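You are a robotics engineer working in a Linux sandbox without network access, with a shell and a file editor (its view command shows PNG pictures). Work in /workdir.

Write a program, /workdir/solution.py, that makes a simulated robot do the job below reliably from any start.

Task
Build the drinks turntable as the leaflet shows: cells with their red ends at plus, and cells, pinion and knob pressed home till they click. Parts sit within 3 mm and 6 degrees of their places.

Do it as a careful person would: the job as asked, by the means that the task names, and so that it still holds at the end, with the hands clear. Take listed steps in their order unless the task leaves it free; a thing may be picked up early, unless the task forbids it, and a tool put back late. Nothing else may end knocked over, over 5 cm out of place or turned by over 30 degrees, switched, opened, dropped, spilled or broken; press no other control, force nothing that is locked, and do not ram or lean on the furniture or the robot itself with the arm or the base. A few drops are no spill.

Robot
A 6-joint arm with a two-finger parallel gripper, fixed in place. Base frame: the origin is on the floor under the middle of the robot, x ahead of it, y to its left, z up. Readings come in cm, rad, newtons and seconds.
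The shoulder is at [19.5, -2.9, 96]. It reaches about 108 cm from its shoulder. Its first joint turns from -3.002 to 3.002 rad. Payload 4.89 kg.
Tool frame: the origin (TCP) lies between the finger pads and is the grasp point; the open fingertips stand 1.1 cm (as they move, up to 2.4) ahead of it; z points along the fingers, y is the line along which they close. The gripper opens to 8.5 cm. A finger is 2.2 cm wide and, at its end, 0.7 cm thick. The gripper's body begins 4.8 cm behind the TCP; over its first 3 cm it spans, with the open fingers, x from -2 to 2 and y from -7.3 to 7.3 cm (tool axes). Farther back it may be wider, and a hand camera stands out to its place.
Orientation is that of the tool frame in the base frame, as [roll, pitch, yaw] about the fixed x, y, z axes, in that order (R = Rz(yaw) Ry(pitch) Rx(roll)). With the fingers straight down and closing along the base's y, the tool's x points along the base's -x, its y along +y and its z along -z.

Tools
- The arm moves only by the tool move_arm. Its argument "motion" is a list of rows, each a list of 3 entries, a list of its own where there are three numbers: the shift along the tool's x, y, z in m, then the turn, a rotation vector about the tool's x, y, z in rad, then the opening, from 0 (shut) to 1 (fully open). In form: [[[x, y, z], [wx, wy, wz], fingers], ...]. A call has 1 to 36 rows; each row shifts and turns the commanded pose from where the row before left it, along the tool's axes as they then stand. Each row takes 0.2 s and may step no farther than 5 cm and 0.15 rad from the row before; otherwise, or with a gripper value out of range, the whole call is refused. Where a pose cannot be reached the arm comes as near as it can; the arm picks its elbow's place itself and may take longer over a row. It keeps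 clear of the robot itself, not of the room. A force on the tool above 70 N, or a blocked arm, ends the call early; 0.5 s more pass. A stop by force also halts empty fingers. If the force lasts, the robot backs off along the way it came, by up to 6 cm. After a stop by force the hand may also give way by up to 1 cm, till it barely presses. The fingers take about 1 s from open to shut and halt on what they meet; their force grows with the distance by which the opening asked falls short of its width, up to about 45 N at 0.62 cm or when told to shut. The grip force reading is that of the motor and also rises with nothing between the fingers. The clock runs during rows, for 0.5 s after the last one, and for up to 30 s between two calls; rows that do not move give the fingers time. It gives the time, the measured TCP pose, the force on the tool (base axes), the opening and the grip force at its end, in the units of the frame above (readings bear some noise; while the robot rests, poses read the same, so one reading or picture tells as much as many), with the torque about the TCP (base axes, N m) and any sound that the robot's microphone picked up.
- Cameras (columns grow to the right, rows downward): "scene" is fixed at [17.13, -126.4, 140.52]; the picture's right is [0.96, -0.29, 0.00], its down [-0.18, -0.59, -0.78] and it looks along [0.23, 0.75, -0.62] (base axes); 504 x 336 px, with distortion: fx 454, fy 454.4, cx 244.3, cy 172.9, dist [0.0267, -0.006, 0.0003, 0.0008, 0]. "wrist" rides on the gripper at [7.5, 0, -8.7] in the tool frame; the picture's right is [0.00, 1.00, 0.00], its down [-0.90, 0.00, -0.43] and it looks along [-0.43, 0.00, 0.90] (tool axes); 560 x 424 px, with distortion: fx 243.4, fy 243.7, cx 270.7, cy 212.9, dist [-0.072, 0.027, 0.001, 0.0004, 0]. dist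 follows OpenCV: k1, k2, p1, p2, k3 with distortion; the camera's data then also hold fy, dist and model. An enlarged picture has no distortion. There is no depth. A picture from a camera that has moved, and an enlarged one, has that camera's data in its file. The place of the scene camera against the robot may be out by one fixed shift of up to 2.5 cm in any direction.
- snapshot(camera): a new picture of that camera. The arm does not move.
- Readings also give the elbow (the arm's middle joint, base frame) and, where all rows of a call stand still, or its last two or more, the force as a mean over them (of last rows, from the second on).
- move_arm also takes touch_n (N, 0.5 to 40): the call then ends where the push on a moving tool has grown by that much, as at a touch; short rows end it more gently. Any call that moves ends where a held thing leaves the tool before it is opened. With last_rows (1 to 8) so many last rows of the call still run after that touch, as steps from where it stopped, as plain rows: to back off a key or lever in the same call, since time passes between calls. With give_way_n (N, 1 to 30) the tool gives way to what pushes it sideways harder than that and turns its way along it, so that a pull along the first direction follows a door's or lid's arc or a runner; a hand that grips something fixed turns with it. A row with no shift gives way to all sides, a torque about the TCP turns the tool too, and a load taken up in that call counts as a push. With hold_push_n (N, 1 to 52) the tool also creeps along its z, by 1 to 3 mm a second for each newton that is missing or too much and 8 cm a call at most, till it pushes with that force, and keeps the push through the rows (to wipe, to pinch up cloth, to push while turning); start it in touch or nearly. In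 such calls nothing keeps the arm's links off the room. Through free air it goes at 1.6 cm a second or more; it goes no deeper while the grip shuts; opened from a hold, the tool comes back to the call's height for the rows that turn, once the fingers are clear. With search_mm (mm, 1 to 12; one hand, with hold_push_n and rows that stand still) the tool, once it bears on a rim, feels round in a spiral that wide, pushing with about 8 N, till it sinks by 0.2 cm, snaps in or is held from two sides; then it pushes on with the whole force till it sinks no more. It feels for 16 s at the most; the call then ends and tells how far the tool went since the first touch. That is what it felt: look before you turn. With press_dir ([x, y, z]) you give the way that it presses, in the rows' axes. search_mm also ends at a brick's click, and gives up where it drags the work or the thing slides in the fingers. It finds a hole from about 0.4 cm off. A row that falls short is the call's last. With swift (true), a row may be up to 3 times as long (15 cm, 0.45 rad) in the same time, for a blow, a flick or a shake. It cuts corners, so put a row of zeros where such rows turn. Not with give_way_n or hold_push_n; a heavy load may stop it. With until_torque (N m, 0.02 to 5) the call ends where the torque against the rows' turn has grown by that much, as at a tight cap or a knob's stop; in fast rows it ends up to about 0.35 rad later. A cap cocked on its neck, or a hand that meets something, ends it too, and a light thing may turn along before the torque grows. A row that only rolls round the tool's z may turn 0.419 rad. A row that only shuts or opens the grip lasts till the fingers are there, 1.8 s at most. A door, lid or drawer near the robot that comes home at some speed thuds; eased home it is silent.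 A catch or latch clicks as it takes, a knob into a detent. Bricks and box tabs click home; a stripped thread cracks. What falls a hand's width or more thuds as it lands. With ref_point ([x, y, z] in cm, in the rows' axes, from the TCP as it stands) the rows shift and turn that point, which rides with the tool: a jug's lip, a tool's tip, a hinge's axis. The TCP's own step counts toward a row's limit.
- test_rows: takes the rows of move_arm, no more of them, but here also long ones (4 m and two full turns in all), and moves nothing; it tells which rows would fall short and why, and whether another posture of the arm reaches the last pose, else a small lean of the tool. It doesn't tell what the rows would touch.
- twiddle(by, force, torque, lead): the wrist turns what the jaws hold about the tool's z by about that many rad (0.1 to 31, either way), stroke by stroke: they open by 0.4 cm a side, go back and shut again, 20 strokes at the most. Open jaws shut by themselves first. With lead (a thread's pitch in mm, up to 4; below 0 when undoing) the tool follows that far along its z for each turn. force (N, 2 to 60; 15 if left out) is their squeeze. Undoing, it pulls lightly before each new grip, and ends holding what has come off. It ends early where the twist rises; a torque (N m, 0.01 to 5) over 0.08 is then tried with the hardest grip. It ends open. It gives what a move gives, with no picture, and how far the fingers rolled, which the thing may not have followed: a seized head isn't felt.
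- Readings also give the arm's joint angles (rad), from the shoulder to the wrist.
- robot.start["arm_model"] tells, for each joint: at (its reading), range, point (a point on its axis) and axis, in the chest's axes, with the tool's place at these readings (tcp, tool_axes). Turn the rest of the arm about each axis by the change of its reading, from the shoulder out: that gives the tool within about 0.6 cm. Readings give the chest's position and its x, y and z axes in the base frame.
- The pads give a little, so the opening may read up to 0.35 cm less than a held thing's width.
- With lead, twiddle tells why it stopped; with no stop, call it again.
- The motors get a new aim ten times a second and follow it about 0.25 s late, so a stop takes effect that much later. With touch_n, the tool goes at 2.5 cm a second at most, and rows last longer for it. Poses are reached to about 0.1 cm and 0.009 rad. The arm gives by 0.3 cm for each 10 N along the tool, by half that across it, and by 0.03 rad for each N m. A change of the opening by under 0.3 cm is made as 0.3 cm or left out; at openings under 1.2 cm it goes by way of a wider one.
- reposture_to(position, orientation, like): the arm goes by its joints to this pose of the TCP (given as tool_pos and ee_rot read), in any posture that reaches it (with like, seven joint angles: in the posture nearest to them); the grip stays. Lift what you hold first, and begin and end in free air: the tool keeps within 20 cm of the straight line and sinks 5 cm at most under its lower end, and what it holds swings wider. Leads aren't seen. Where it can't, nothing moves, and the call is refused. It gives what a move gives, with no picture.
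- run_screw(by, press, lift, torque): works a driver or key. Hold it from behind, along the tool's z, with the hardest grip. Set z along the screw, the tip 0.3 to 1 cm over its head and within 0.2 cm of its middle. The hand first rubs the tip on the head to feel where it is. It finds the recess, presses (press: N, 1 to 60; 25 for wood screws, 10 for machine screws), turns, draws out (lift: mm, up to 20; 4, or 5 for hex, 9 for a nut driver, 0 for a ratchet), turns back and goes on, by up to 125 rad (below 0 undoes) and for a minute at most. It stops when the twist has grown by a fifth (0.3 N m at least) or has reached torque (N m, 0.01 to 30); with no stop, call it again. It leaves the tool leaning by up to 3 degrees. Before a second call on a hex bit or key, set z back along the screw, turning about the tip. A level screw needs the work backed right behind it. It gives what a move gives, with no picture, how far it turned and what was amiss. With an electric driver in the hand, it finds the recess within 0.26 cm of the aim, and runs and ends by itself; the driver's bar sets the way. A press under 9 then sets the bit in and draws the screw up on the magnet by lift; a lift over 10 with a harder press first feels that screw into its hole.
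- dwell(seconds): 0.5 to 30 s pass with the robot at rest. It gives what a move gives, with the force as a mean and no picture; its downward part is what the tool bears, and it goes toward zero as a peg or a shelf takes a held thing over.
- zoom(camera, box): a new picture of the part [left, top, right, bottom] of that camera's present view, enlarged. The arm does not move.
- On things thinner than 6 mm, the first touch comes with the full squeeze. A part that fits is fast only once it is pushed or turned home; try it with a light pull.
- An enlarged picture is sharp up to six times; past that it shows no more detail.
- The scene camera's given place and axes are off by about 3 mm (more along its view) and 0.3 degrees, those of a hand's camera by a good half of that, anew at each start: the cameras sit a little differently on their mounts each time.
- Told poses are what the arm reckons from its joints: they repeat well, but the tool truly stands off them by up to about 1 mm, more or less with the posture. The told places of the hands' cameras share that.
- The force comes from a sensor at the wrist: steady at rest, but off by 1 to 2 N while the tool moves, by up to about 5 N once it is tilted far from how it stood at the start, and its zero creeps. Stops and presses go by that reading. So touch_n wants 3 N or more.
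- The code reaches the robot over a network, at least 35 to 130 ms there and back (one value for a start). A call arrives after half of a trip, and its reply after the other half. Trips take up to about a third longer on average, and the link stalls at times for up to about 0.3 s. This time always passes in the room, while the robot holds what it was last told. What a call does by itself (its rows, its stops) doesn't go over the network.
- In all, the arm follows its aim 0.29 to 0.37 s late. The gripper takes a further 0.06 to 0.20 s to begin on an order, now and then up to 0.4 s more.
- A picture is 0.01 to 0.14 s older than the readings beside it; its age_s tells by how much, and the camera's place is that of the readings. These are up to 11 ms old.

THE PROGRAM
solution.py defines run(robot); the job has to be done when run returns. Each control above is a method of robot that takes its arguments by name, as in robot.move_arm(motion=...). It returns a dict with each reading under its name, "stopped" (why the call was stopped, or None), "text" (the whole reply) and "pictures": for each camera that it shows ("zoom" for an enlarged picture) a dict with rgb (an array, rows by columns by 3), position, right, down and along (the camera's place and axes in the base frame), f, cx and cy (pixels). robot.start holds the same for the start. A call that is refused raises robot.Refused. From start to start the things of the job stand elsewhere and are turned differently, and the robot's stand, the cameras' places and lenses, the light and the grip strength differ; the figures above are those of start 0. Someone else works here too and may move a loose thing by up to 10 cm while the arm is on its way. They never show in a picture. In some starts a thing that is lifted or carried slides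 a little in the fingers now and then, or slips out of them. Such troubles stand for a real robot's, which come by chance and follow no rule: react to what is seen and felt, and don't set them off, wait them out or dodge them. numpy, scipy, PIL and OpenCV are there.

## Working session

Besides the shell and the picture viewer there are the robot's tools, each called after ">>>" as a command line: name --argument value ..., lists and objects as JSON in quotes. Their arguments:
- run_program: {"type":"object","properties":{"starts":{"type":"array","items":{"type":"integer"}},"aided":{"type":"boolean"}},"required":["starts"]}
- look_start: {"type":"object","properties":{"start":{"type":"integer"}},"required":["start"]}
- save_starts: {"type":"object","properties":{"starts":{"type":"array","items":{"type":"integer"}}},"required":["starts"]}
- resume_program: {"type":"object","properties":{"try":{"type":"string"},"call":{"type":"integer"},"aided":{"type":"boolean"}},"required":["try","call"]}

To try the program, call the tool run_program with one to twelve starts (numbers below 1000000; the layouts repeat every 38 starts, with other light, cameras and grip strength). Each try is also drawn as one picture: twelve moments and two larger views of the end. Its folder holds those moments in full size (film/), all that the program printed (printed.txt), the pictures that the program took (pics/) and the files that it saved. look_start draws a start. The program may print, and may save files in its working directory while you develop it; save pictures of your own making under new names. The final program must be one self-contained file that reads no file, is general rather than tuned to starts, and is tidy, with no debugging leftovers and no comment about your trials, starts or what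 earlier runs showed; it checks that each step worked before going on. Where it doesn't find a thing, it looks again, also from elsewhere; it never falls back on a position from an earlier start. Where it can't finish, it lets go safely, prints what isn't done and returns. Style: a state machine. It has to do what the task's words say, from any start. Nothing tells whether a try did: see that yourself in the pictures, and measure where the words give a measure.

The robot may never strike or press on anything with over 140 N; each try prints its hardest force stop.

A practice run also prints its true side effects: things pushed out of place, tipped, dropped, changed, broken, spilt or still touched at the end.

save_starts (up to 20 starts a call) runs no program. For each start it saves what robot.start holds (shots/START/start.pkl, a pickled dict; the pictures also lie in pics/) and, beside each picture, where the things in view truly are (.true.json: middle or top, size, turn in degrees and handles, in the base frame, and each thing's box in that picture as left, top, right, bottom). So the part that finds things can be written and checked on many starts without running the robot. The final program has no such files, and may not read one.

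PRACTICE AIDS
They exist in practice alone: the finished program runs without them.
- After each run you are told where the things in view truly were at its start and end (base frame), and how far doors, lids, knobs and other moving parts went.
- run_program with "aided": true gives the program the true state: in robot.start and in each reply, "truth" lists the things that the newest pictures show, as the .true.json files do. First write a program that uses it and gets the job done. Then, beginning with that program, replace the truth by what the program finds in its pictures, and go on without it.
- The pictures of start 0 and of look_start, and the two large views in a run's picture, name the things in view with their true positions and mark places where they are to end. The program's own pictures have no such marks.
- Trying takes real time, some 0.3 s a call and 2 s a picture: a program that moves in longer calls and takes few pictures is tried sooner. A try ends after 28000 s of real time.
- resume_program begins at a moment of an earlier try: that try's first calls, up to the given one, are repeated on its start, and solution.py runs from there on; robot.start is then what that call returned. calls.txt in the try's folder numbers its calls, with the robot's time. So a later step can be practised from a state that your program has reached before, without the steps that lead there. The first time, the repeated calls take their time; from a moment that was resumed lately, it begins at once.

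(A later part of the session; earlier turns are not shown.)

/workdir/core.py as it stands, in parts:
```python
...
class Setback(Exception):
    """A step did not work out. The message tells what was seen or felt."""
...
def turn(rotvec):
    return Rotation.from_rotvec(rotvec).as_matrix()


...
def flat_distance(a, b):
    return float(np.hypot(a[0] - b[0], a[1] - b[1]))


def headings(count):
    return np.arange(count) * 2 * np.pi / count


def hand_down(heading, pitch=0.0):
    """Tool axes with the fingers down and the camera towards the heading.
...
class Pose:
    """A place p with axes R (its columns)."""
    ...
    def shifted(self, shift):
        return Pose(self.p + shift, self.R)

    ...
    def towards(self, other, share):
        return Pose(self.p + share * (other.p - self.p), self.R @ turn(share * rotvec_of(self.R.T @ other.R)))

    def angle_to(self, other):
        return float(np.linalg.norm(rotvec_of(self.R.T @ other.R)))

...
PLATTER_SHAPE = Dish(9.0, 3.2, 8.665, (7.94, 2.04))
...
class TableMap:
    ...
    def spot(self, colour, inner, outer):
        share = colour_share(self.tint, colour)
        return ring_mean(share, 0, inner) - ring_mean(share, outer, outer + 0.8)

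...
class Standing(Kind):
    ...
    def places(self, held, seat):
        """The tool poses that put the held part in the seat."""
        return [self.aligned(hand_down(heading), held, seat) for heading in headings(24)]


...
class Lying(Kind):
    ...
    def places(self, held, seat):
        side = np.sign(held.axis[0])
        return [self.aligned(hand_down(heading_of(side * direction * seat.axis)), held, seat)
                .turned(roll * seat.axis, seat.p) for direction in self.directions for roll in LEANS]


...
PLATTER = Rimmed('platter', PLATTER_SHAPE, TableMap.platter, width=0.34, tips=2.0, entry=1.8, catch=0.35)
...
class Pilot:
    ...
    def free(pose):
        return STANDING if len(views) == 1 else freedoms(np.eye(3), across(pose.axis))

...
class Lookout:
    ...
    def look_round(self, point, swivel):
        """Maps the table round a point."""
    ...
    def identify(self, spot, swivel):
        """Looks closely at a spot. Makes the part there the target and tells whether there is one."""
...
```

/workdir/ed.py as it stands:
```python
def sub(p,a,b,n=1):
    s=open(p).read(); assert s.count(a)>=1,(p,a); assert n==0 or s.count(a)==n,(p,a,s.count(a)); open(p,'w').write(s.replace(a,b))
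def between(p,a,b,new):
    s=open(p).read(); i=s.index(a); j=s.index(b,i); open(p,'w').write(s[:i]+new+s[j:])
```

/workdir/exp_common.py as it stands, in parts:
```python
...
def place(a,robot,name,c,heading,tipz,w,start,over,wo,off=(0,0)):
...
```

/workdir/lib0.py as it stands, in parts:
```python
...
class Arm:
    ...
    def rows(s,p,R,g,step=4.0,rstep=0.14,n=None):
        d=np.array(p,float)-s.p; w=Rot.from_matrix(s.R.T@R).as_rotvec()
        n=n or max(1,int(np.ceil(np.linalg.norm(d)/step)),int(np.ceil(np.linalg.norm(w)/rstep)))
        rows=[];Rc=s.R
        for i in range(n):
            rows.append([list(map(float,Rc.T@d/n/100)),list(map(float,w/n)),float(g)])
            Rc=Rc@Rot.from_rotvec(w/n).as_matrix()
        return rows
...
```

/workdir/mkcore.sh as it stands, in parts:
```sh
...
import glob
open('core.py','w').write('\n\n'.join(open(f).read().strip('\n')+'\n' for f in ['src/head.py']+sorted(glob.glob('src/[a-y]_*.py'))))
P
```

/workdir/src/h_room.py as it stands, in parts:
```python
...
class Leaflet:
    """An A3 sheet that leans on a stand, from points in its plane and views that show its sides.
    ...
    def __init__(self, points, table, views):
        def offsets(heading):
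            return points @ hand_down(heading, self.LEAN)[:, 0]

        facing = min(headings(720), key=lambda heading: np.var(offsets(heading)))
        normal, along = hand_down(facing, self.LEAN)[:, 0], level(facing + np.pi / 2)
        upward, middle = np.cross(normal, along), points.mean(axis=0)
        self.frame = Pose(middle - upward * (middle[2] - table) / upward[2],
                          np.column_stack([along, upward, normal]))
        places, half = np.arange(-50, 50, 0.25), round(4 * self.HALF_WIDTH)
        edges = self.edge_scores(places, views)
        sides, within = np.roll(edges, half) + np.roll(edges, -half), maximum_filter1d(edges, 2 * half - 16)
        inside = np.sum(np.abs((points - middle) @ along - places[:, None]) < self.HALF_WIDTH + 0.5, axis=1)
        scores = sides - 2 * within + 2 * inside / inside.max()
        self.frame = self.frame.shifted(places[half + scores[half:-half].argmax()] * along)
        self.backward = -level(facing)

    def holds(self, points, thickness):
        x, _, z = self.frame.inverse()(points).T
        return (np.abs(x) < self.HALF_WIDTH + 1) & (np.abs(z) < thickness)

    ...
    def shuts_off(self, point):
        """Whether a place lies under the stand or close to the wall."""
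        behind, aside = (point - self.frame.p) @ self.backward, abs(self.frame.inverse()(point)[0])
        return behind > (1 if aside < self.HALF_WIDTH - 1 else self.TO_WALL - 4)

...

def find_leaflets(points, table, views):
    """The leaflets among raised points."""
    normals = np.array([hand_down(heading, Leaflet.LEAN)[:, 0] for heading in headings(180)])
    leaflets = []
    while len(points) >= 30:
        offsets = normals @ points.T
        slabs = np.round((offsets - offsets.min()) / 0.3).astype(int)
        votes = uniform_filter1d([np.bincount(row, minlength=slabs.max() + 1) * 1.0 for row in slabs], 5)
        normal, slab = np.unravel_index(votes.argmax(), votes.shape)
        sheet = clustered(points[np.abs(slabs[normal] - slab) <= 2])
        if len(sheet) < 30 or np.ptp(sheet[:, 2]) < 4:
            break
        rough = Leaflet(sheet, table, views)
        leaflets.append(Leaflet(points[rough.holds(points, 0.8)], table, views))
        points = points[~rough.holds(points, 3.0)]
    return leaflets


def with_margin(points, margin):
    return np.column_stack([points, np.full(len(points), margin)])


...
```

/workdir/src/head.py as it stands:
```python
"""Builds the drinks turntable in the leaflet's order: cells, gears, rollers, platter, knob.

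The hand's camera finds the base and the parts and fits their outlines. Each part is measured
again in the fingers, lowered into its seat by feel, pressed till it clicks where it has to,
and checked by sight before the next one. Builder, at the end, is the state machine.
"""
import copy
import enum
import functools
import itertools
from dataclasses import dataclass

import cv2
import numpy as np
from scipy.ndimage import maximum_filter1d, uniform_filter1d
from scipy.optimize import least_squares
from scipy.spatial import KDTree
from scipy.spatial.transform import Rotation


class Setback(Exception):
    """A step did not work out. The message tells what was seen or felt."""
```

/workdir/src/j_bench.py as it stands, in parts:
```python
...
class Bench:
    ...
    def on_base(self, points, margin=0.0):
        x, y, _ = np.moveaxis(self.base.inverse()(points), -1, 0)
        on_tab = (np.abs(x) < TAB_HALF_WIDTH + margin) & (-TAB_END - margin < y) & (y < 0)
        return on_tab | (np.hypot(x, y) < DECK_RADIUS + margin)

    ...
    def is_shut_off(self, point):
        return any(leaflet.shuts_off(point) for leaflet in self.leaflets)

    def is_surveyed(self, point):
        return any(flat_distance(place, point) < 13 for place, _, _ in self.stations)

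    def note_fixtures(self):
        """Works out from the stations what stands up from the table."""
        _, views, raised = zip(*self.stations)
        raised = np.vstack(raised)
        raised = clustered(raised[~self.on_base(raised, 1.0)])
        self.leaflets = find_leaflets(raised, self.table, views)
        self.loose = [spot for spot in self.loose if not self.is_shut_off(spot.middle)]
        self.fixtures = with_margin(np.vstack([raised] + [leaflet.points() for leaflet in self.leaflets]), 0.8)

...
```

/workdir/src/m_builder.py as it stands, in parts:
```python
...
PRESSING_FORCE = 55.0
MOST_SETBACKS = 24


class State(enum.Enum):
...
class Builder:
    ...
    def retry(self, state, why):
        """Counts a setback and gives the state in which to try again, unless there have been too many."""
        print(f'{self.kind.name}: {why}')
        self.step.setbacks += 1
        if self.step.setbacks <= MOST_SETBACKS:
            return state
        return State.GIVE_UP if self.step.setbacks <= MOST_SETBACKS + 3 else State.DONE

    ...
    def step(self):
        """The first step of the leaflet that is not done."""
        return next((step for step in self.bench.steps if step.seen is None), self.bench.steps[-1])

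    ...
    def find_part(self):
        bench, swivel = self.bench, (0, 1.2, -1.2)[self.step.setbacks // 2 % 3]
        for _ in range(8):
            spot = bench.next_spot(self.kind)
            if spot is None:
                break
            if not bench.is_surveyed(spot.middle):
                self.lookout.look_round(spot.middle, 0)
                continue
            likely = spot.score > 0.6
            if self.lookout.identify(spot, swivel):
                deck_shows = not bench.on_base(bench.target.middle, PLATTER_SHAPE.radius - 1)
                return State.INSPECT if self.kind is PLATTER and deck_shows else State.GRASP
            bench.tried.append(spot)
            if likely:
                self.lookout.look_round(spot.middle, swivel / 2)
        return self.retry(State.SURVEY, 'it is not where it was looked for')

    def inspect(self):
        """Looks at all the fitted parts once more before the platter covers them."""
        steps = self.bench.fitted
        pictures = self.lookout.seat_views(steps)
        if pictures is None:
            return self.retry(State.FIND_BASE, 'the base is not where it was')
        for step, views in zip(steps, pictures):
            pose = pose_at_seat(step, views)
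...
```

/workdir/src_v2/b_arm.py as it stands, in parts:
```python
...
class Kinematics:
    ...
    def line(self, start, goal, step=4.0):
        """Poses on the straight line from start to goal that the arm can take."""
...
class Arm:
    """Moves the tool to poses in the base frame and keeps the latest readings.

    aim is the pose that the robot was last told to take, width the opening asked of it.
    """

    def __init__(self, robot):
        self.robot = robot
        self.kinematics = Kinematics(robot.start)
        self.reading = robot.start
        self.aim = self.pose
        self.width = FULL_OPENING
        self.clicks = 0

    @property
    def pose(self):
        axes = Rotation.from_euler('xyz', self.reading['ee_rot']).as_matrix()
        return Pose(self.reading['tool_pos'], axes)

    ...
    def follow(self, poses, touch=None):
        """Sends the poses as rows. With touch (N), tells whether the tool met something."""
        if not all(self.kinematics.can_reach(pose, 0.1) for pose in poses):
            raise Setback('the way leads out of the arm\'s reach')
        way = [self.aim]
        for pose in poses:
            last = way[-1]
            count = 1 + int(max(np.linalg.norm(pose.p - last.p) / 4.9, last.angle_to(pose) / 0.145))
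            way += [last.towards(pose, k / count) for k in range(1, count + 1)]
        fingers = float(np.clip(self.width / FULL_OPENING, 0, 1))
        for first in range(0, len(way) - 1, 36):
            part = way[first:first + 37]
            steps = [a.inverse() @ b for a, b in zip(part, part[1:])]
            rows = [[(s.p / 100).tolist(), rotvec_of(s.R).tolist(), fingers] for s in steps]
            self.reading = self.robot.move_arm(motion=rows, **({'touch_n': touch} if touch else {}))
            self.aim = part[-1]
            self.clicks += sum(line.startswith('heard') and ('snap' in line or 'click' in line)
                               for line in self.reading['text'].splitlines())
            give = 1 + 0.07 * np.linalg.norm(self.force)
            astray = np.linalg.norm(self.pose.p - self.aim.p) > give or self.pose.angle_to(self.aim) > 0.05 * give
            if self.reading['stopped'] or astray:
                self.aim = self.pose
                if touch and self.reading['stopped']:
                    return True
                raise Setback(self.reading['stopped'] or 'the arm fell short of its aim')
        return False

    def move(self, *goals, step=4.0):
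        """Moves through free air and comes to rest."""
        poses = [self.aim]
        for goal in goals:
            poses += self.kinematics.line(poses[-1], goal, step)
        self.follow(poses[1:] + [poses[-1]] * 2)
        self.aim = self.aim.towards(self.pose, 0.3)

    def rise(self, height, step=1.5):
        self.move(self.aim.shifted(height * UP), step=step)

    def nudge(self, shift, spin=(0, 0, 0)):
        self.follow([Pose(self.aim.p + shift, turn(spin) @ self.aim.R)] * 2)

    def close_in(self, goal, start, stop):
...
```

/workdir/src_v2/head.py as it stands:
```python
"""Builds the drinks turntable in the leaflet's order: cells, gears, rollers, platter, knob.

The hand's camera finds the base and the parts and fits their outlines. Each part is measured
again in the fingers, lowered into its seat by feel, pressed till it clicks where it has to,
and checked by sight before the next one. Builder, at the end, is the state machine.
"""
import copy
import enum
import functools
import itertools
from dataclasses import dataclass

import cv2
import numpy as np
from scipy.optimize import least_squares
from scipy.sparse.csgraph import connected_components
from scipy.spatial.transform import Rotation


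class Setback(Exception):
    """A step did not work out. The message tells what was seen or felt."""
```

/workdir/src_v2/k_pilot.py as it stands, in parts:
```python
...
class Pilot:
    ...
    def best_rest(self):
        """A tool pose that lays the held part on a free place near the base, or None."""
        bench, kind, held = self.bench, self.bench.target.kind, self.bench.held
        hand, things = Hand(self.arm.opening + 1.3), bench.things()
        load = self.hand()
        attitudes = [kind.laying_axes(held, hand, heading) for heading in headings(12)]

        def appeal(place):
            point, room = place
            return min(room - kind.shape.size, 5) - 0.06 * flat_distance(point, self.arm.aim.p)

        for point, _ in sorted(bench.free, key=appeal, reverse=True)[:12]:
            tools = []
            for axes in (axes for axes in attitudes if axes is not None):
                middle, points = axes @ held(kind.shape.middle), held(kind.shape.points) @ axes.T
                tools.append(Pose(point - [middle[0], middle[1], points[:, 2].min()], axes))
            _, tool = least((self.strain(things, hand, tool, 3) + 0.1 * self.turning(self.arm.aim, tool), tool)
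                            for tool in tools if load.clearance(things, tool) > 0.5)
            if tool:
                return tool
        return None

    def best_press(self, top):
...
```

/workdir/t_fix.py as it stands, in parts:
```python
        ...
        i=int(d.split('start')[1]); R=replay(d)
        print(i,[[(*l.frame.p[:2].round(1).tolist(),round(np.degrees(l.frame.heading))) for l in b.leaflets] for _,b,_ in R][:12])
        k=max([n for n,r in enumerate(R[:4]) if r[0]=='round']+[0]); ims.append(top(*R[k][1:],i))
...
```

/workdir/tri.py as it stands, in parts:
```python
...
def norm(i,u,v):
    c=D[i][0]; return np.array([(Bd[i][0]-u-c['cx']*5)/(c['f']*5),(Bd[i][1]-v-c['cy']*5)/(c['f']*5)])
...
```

View /workdir/tmp/a.png

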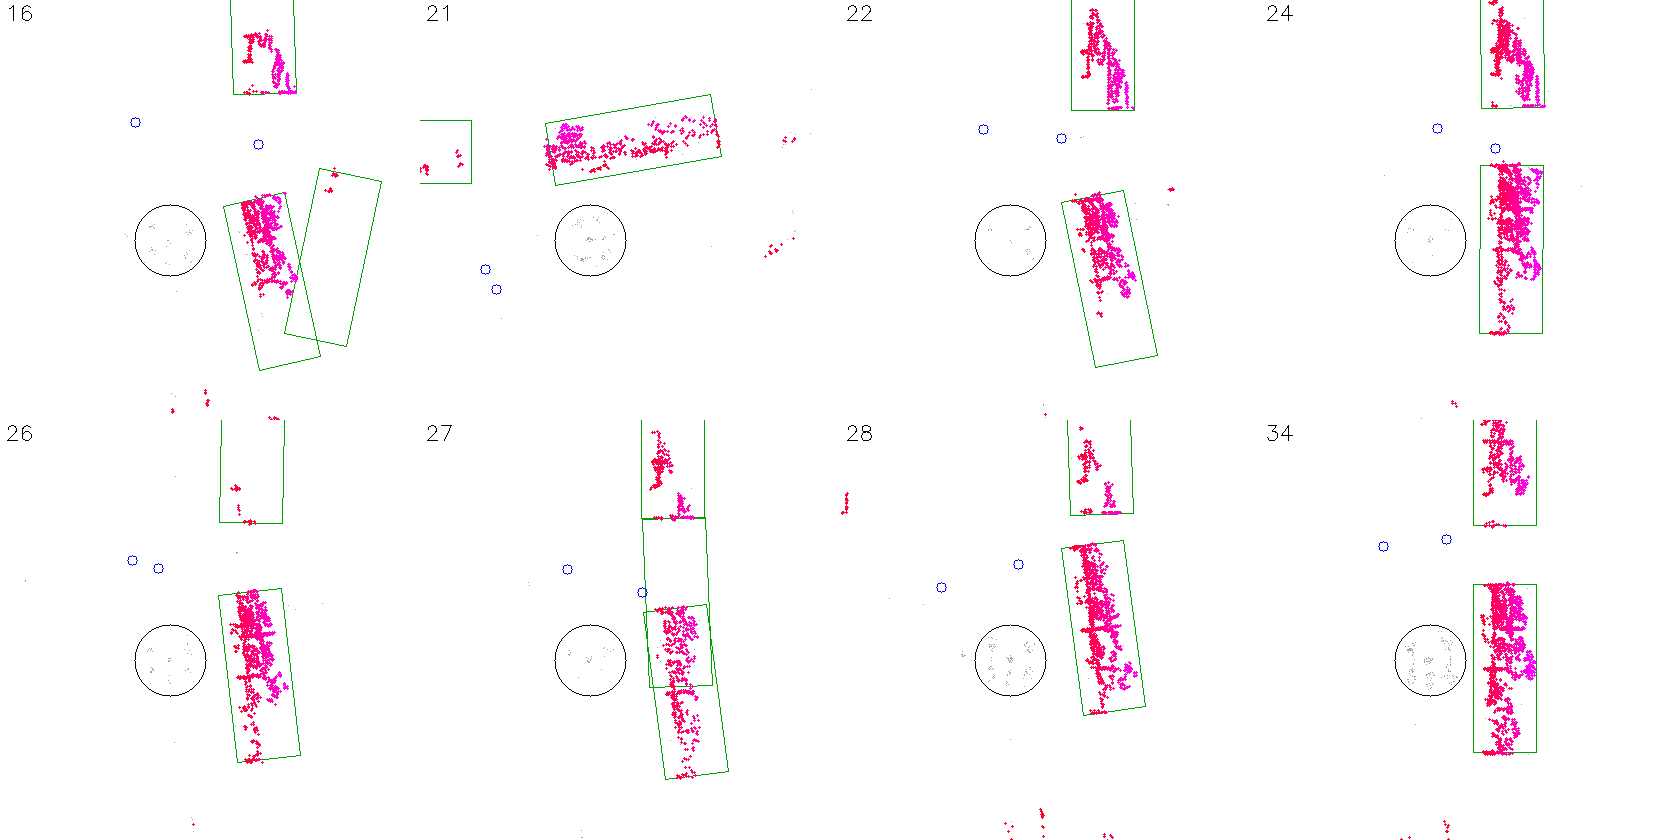

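```bash
cd /workdir && cp -r src src_v3 && python3 - <<'P'
from ed import *
between('src/h_room.py','def find_leaflets','def with_margin','''def largest_group(points, link):
    """The most points that hang together by steps no longer than link."""
    tree = KDTree(points)
    groups = connected_components(tree.sparse_distance_matrix(tree, link), directed=False)[1]
    return points[groups == np.bincount(groups).argmax()]


def find_leaflets(points, table, views):
    """The leaflets among raised points."""
    normals = np.array([hand_down(heading, Leaflet.LEAN)[:, 0] for heading in headings(180)])
    leaflets = []
    while len(points) >= 20:
        group = largest_group(points, 4.5)
        offsets = normals @ group.T
        slabs = np.round((offsets - offsets.min()) / 0.3).astype(int)
        votes = uniform_filter1d([np.bincount(row, minlength=slabs.max() + 1) * 1.0 for row in slabs], 5)
        normal, slab = np.unravel_index(votes.argmax(), votes.shape)
        sheet = group[np.abs(slabs[normal] - slab) <= 2]
        if len(sheet) < 20 or np.ptp(sheet[:, 2]) < 4:
            break
        rough = Leaflet(sheet, table, views)
        leaflet = Leaflet(points[rough.holds(points, 0.8)], table, views)
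        if all(flat_distance(leaflet.frame.p, other.frame.p) > 2 * Leaflet.HALF_WIDTH for other in leaflets):
            leaflets.append(leaflet)
        points = points[~(rough.holds(points, 3.0) | leaflet.holds(points, 3.0))]
    return leaflets


''')
sub('src/head.py','from scipy.spatial import KDTree','from scipy.sparse.csgraph import connected_components\nfrom scipy.spatial import KDTree')
P
sh mk.sh && time python3 t_fix.py 025
```

```text
16 [[(63.9, -75.4, -78)], [(64.0, -75.5, -77), (61.7, -5.9, -89)], [(64.0, -75.5, -77), (61.7, -6.0, -89)], [(63.7, -75.3, -77), (62.1, -6.0, -94)], [(61.5, -6.1, -88), (63.7, -75.2, -77)], [(63.9, -75.4, -77)], [(63.8, -75.4, -77), (61.7, -6.0, -89)], [(63.8, -75.4, -78)], [(63.8, -75.4, -78), (61.8, -5.8, -89)], [(64.0, -75.5, -77)], [(64.0, -75.5, -77), (61.7, -6.0, -89)], [(63.8, -75.4, -78)]]
21 [[(56.8, 84.8, 10)], [(56.7, 84.8, 10), (-22.8, 81.8, -1)], [(56.8, 84.8, 10), (-6.0, 81.6, 0)], [(56.8, 84.8, 10), (-6.0, 81.6, 0)], [(56.6, 84.7, 10), (-6.5, 81.6, 1)], [(56.7, 84.7, 10), (-5.8, 81.7, 1)], [(56.8, 84.7, 10), (-5.8, 81.7, 1)], [(56.8, 84.7, 10), (-5.8, 81.7, 1)]]
22 [[(63.6, -75.8, -79)], [(63.7, -75.8, -79), (61.8, -11.1, -90)]]
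24 [[(61.7, -62.3, -90)], [(61.7, -62.7, -90), (61.8, -5.8, -90)], [(61.8, -62.4, -90), (61.9, -6.2, -90)], [(62.1, -62.6, -90), (62.0, -5.4, -91)], [(62.1, -62.6, -90), (61.9, -5.9, -90)], [(62.0, -62.4, -90)], [(62.0, -62.5, -90), (62.2, -6.1, -90)], [(61.8, -62.3, -91), (61.2, -6.0, -89)], [(61.8, -62.4, -91), (61.8, -6.0, -90)], [(61.9, -62.6, -91)], [(62.0, -62.6, -90), (61.8, -5.8, -89)], [(61.9, -62.4, -90)]]
26 [[(64.0, -71.6, -84)], [(64.0, -71.4, -84)], [(64.0, -71.6, -84)], [(64.0, -71.2, -84)], [(64.0, -71.5, -84)], [(64.1, -71.7, -83)]]
27 [[(75.3, -70.7, -82)], [(75.3, -71.2, -82), (71.8, -5.8, -90)], [(75.1, -71.3, -82), (71.7, -5.8, -89)], [(75.1, -71.1, -82), (71.7, -5.8, -89)], [(75.3, -70.9, -83)], [(75.3, -70.9, -82), (71.0, -6.1, -87)], [(75.3, -71.2, -82), (71.0, -6.1, -87)], [(75.2, -71.2, -82)], [(75.2, -71.1, -82), (71.6, -5.9, -89)], [(75.3, -71.0, -83), (71.8, -7.1, -91)], [(75.3, -71.2, -83), (71.7, -5.9, -90)], [(75.3, -71.1, -82)]]
28 [[(72.8, -51.4, -83), (77.0, -122.8, -92)], [(72.8, -51.4, -83), (71.8, -1.3, -89), (77.0, -122.8, -92)], [(72.8, -51.5, -83), (71.8, -1.3, -89), (77.0, -122.8, -92)], [(72.8, -51.2, -83), (71.7, -0.5, -88), (77.0, -122.8, -92)], [(72.8, -51.4, -83), (71.8, -1.1, -89), (77.0, -122.8, -92)], [(72.8, -51.3, -83), (71.8, -1.1, -89), (77.0, -122.8, -92)]]
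34 [[(71.9, -62.9, -90), (78.0, -128.3, -90)], [(72.0, -62.9, -90), (72.0, -6.1, -90), (78.0, -128.3, -90)], [(72.0, -62.9, -90), (72.0, -6.1, -90), (78.0, -128.3, -90)], [(71.9, -62.4, -90), (72.0, -6.1, -90), (78.1, -128.7, -90)], [(72.0, -62.4, -90), (72.0, -6.1, -90), (78.1, -128.7, -90)]]
real	1m5.898s
user	1m8.946s
sys	0m1.459s
```

View /workdir/tmp/a.png

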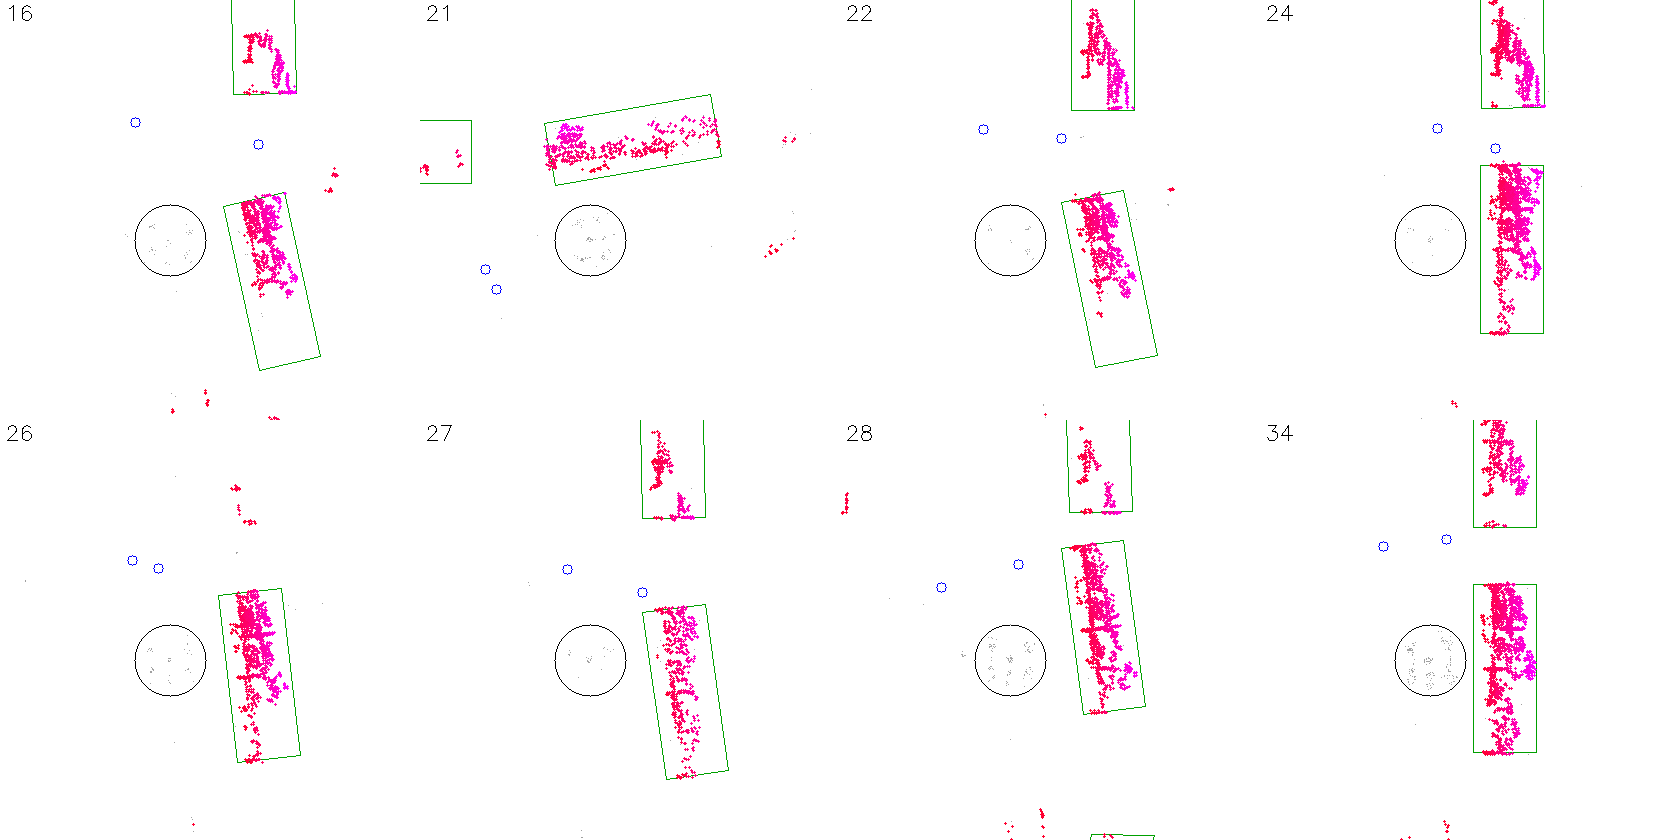

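```bash
cd /workdir && python3 - <<'P'
from ed import *
between('src/h_room.py','def largest_group','def find_leaflets','''def densest(points, radius):
    """The most points that lie within the radius of one of them."""
    return points[max(KDTree(points).query_ball_point(points[::3], radius), key=len)]


''')
sub('src/h_room.py','largest_group(points, 4.5)','densest(points, 12)')
sub('src/h_room.py','''        self.frame = self.frame.shifted(places[half + scores[half:-half].argmax()] * along)
''','''        best = half + scores[half:-half].argmax()
        self.frame = self.frame.shifted(places[best] * along)
        self.ev = (round(sides[best],2), round(within[best],2), len(points), round(np.ptp(points[:,2]),1))
''')
sub('src/head.py','from scipy.sparse.csgraph import connected_components\n','')
sub('t_fix.py','round(np.degrees(l.frame.heading)))','round(np.degrees(l.frame.heading)),*map(float,l.ev))')
sub('t_fix.py','[:12])','[:5])')
P
sh mk.sh && time python3 t_fix.py 025
```

```text
16 [[(64.0, -75.4, -77, 0.97, 0.51, 732.0, 18.9)], [(64.0, -75.5, -77, 1.11, 0.54, 830.0, 20.4), (61.7, -5.9, -89, 0.6, 0.38, 323.0, 21.5)], [(64.0, -75.5, -77, 1.11, 0.54, 830.0, 20.4), (61.7, -6.0, -89, 0.66, 0.41, 333.0, 21.5)], [(63.7, -75.3, -77, 0.87, 0.49, 207.0, 15.8), (62.1, -6.0, -94, 0.51, 0.35, 53.0, 7.0)], [(61.6, -6.0, -89, 0.65, 0.42, 330.0, 21.8), (63.7, -75.2, -77, 0.98, 0.51, 309.0, 20.0)]]
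21 [[(56.7, 84.8, 10, 1.08, 0.52, 508.0, 20.7), (-8.3, 81.1, 2, 0.47, 0.32, 20.0, 7.6)], [(56.7, 84.8, 10, 1.06, 0.54, 528.0, 20.7), (-22.8, 81.8, -1, 0.38, 0.27, 129.0, 10.6)], [(56.8, 84.8, 10, 1.08, 0.57, 533.0, 20.7), (-6.0, 81.6, 0, 0.58, 0.5, 208.0, 10.7)], [(56.8, 84.8, 10, 1.08, 0.59, 561.0, 20.7), (-6.0, 81.6, 0, 0.58, 0.5, 208.0, 10.7)], [(56.5, 84.7, 10, 1.06, 0.6, 561.0, 20.7), (-6.5, 81.6, 1, 0.59, 0.53, 218.0, 10.7)]]
22 [[(63.6, -75.8, -79, 0.99, 0.46, 766.0, 19.7)], [(63.7, -75.8, -79, 1.13, 0.48, 898.0, 19.7), (61.8, -11.1, -90, 0.67, 0.4, 509.0, 19.1)]]
24 [[(61.7, -62.3, -90, 1.23, 0.48, 1167.0, 20.8)], [(61.7, -62.7, -90, 1.28, 0.53, 1245.0, 20.8), (61.8, -5.8, -90, 0.63, 0.37, 357.0, 16.7)], [(61.8, -62.4, -90, 1.3, 0.56, 1484.0, 20.8), (61.9, -5.7, -90, 0.71, 0.47, 791.0, 21.3)], [(62.1, -62.6, -90, 1.16, 0.53, 532.0, 16.7), (62.0, -5.5, -91, 0.51, 0.4, 120.0, 9.7)], [(62.1, -62.5, -90, 1.19, 0.57, 793.0, 21.0), (61.9, -5.9, -90, 0.67, 0.45, 556.0, 21.3)]]
26 [[(64.0, -71.6, -84, 1.15, 0.47, 980.0, 19.8), (62.6, -14.4, -93, 0.51, 0.35, 21.0, 8.2)], [(64.0, -71.4, -84, 1.19, 0.5, 1017.0, 19.8), (62.6, -14.4, -93, 0.51, 0.35, 21.0, 8.2)], [(64.0, -71.5, -84, 1.21, 0.52, 1040.0, 19.9), (62.8, -10.9, -93, 0.45, 0.3, 21.0, 8.2)], [(64.0, -71.2, -84, 1.22, 0.54, 1096.0, 19.9), (62.8, -10.9, -93, 0.48, 0.3, 21.0, 8.2)], [(64.0, -71.5, -84, 1.25, 0.56, 1229.0, 19.9), (61.9, -11.3, -90, 0.56, 0.36, 64.0, 13.9)]]
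27 [[(75.3, -70.7, -82, 1.01, 0.48, 793.0, 19.9), (78.9, -128.5, -88, 0.43, 0.26, 20.0, 4.7)], [(75.3, -71.2, -82, 1.11, 0.54, 1074.0, 19.9), (71.7, -5.8, -89, 0.59, 0.38, 184.0, 17.0), (78.9, -128.5, -88, 0.43, 0.26, 20.0, 4.7)], [(75.1, -70.9, -82, 0.91, 0.5, 261.0, 14.2), (71.7, -5.8, -89, 0.52, 0.38, 99.0, 9.7)], [(75.1, -71.1, -82, 1.02, 0.56, 521.0, 17.7), (71.8, -5.8, -89, 0.64, 0.46, 241.0, 16.9)], [(75.3, -70.9, -83, 0.93, 0.54, 1251.0, 20.0)]]
28 [[(72.8, -51.4, -83, 1.29, 0.51, 1019.0, 19.1), (77.0, -122.8, -92, 0.41, 0.24, 23.0, 4.0)], [(72.9, -51.6, -83, 1.39, 0.55, 1127.0, 19.1), (71.7, -1.4, -88, 0.59, 0.34, 186.0, 16.4), (77.0, -122.8, -92, 0.41, 0.24, 23.0, 4.0)], [(72.8, -51.3, -83, 1.39, 0.53, 1176.0, 19.1), (71.7, -1.4, -88, 0.59, 0.34, 186.0, 16.4), (77.0, -122.8, -92, 0.41, 0.24, 23.0, 4.0)], [(72.8, -51.3, -83, 1.43, 0.55, 1189.0, 19.1), (71.7, -0.6, -88, 0.65, 0.43, 199.0, 16.4), (77.0, -122.8, -92, 0.41, 0.24, 23.0, 4.0)], [(72.8, -51.4, -83, 1.51, 0.57, 1346.0, 19.1), (71.7, -1.2, -88, 0.65, 0.44, 210.0, 16.4), (77.0, -122.8, -92, 0.41, 0.24, 23.0, 4.0)]]
34 [[(71.9, -62.9, -90, 1.29, 0.52, 1165.0, 20.9), (71.8, -7.0, -88, 0.44, 0.25, 35.0, 8.1)], [(72.0, -62.9, -90, 1.33, 0.55, 1273.0, 20.9), (72.0, -5.9, -90, 0.67, 0.4, 475.0, 18.7)], [(72.0, -62.8, -90, 1.34, 0.58, 1324.0, 20.9), (72.0, -5.9, -90, 0.69, 0.4, 475.0, 18.7)], [(71.9, -62.9, -90, 1.41, 0.59, 1534.0, 21.0), (72.0, -5.6, -90, 0.64, 0.39, 472.0, 18.7), (78.1, -128.7, -90, 0.61, 0.38, 23.0, 4.0)], [(72.0, -62.9, -90, 1.4, 0.6, 1658.0, 21.0), (72.0, -5.6, -90, 0.64, 0.39, 472.0, 18.7), (78.1, -128.7, -90, 0.61, 0.38, 23.0, 4.0)]]
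real	1m0.458s
user	1m1.906s
sys	0m0.705s
```

```bash
cd /workdir && grep -n '!!' runs/025_start22/log.txt | head -8; grep -h '!!' runs/02[2-5]_*/log.txt | sed 's/^ *[0-9.]* //; s/[0-9][0-9.]*/N/g' | grep -v 'odd\|blocked' | sed 's/!! [a-z ]*: //' | sort | uniq -c | sort -rn | cut -c1-200; cat runs/025_start22/calls.txt | head -5; ls runs/025_start22
```

```text
48: 153.7 !! cell: it has to be laid down anew
50: 163.0 !! cell: stopped in row 36: the force on the tool passed its limit at 149 N (the readings are from after the stop); the commanded pose is now the measured one
52: 163.9 !! cell: stopped in row 1: the force on the tool passed its limit at 120 N (the readings are from after the stop); the commanded pose is now the measured one
54: 164.7 !! cell: stopped in row 1: the force on the tool passed its limit at 70 N (the readings are from after the stop); the commanded pose is now the measured one
57: 169.2 !! cell: stopped in row 6: the force on the tool passed its limit at 149 N (the readings are from after the stop); the commanded pose is now the measured one
59: 169.9 !! cell: stopped in row 1: the force on the tool passed its limit at 141 N (the readings are from after the stop); the commanded pose is now the measured one
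62: 175.4 !! cell: stopped in row 11: the force on the tool passed its limit at 105 N (the readings are from after the stop); the commanded pose is now the measured one
64: 177.1 !! cell: the arm fell short of its aim
     37 it is not where it was looked for
     31 there is no room or reach to take it
     26 !! The turntable is built.
     23 stopped in row N: the force on the tool passed its limit at N N (the readings are from after the stop); the commanded pose is now the measured one
     19 the arm fell short of its aim
      9 it no longer lies where it was seen
      6 it has to be laid down anew
      5 stopped in row N: the held thing left the tool; the commanded pose is now the measured one
      3 !! cell, find part: the part is not where it was looked for
      3 !! Not fitted: cell, pinion, blue gear, large gear, roller, roller, roller, roller, platter, knob
      2 the fingers met something on their way down
      2 it is not in its seat
      2 !! cell, grasp: there is no room or reach to take the part and seat it
      1 the base is not where it was
      1 it has left its seat
      1 !! knob, insert: the part stops N cm above its seat
      1 !! cell, carry: stopped in row N: the held thing left the tool; the commanded pose is now the measured one
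      1 !! brass pinion, grasp: the part no longer lies where it was seen
      1 !! blue gear, grasp: the part no longer lies where it was seen
      1 !! Not fitted: pinion, blue gear, large gear, roller, roller, roller, roller, platter, knob
      1 !! Not fitted: cell, cell, pinion, blue gear, large gear, roller, roller, roller, roller, platter, knob
      1 !! Not fitted: cell, brass pinion, blue gear, large gear, roller, roller, roller, roller, platter, knob
1 0.1 s snapshot
2 4.6 s move_arm
3 4.7 s snapshot
4 7.6 s move_arm
5 7.7 s snapshot
calls.txt
film
film.png
log.txt
pics
printed.txt
save.pkl
solution.py
```

```bash
cd /workdir && grep -c 'fell short' runs/02[2-5]_*/log.txt | grep -v ':0'; python3 - <<'P'
from ed import *
sub('src/h_room.py','''        best = half + scores[half:-half].argmax()
        self.frame = self.frame.shifted(places[best] * along)
        self.ev = (round(sides[best],2), round(within[best],2), len(points), round(np.ptp(points[:,2]),1))
''','''        self.frame = self.frame.shifted(places[half + scores[half:-half].argmax()] * along)
''')
sub('t_fix.py',',*map(float,l.ev)','')
sub('src/h_room.py','np.ptp(sheet[:, 2]) < 4','np.ptp(sheet[:, 2]) < 6')
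sub('src/j_bench.py','''        self.leaflets = find_leaflets(raised, self.table, views)
''','''        self.leaflets = [leaflet for leaflet in find_leaflets(raised, self.table, views)
                         if not leaflet.shuts_off(self.base.p)]
''')
sub('src/b_arm.py','''    aim is the pose that the robot was last told to take, width the opening asked of it.
''','''    aim is the pose that the robot was last told to take, width the opening asked of it.
    bumps counts the moves that ran into something.
''')
sub('src/b_arm.py','''        self.clicks = 0
''','''        self.clicks = 0
        self.bumps = 0
''')
sub('src/b_arm.py','''                if touch and self.reading['stopped']:
                    return True
                raise Setback(self.reading['stopped'] or 'the arm fell short of its aim')
''','''                why = self.reading['stopped'] or 'the arm fell short of its aim'
                if self.reading['stopped'] and 'left the tool' not in why:
                    return True
                raise Setback(why)
''')
sub('src/b_arm.py','"""Sends the poses as rows. With touch (N), tells whether the tool met something."""','"""Sends the poses as rows. Tells whether a force, or a touch of so many newtons, stopped the tool."""')
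between('src/b_arm.py','    def move(self','    def rise','''    def move(self, *goals, step=4.0):
        """Moves through free air and comes to rest; after a bump, always slowly and by touch."""
        poses = [self.aim]
        for goal in goals:
            poses += self.kinematics.line(poses[-1], goal, step)
        if self.follow(poses[1:] + [poses[-1]] * 2, 20 if self.bumps else None):
            self.bumps += 1
            reached = np.argmin([np.linalg.norm(pose.p - self.pose.p) + 20 * pose.angle_to(self.pose) for pose in poses])
            self.follow([poses[max(reached - 1, 0)]] * 2)
            raise Setback('the hand met something on its way')
        self.aim = self.aim.towards(self.pose, 0.3)

''')
sub('src/b_arm.py','''        self.follow([Pose(self.aim.p + shift, turn(spin) @ self.aim.R)] * 2)
''','''        if self.follow([Pose(self.aim.p + shift, turn(spin) @ self.aim.R)] * 2):
            raise Setback('the hand pushes too hard')
''')
# free places
sub('src/k_pilot.py','''        """A tool pose that lays the held part on a free place near the base, or None."""''','''        """A tool pose that lays the held part on a free place near the base, or None. Uses that place up."""''')
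sub('src/k_pilot.py','''        for point, _ in sorted(bench.free, key=appeal, reverse=True)[:12]:
            tools = []
''','''        bench.free = sorted((place for place in bench.free if not bench.is_shut_off(place[0])), key=appeal)
        for index, (point, _) in list(enumerate(bench.free))[:-13:-1]:
            tools = []
''')
sub('src/k_pilot.py','''            if tool:
                return tool
''','''            if tool:
                del bench.free[index]
                return tool
''')
sub('src/m_builder.py','''            if not bench.is_surveyed(spot.middle):
                self.lookout.look_round(spot.middle, 0)
                continue
            likely = spot.score > 0.6
            if self.lookout.identify(spot, swivel):
                deck_shows = not bench.on_base(bench.target.middle, PLATTER_SHAPE.radius - 1)
                return State.INSPECT if self.kind is PLATTER and deck_shows else State.GRASP
            bench.tried.append(spot)
            if likely:
                self.lookout.look_round(spot.middle, swivel / 2)
''','''            bench.tried.append(spot)
            likely = spot.score > 0.6
            if not bench.is_surveyed(spot.middle):
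                self.lookout.look_round(spot.middle, 0)
                bench.tried.remove(spot)
            elif self.lookout.identify(spot, swivel):
                bench.tried.remove(spot)
                deck_shows = not bench.on_base(bench.target.middle, PLATTER_SHAPE.radius - 1)
                return State.INSPECT if self.kind is PLATTER and deck_shows else State.GRASP
            elif likely:
                self.lookout.look_round(spot.middle, swivel / 2)
''')
sub('src/m_builder.py','''        self.step.setbacks += 1
        if self.step''','''        self.step.setbacks += 1
        if self.arm.bumps > MOST_BUMPS:
            self.step.setbacks = max(self.step.setbacks, MOST_SETBACKS + 1)
        if self.step''')
sub('src/m_builder.py','MOST_SETBACKS = 24\n','MOST_SETBACKS = 24\nMOST_BUMPS = 4\n')
P
sh mk.sh
```

```text
runs/024_start26/log.txt:15
runs/025_start22/log.txt:4
```

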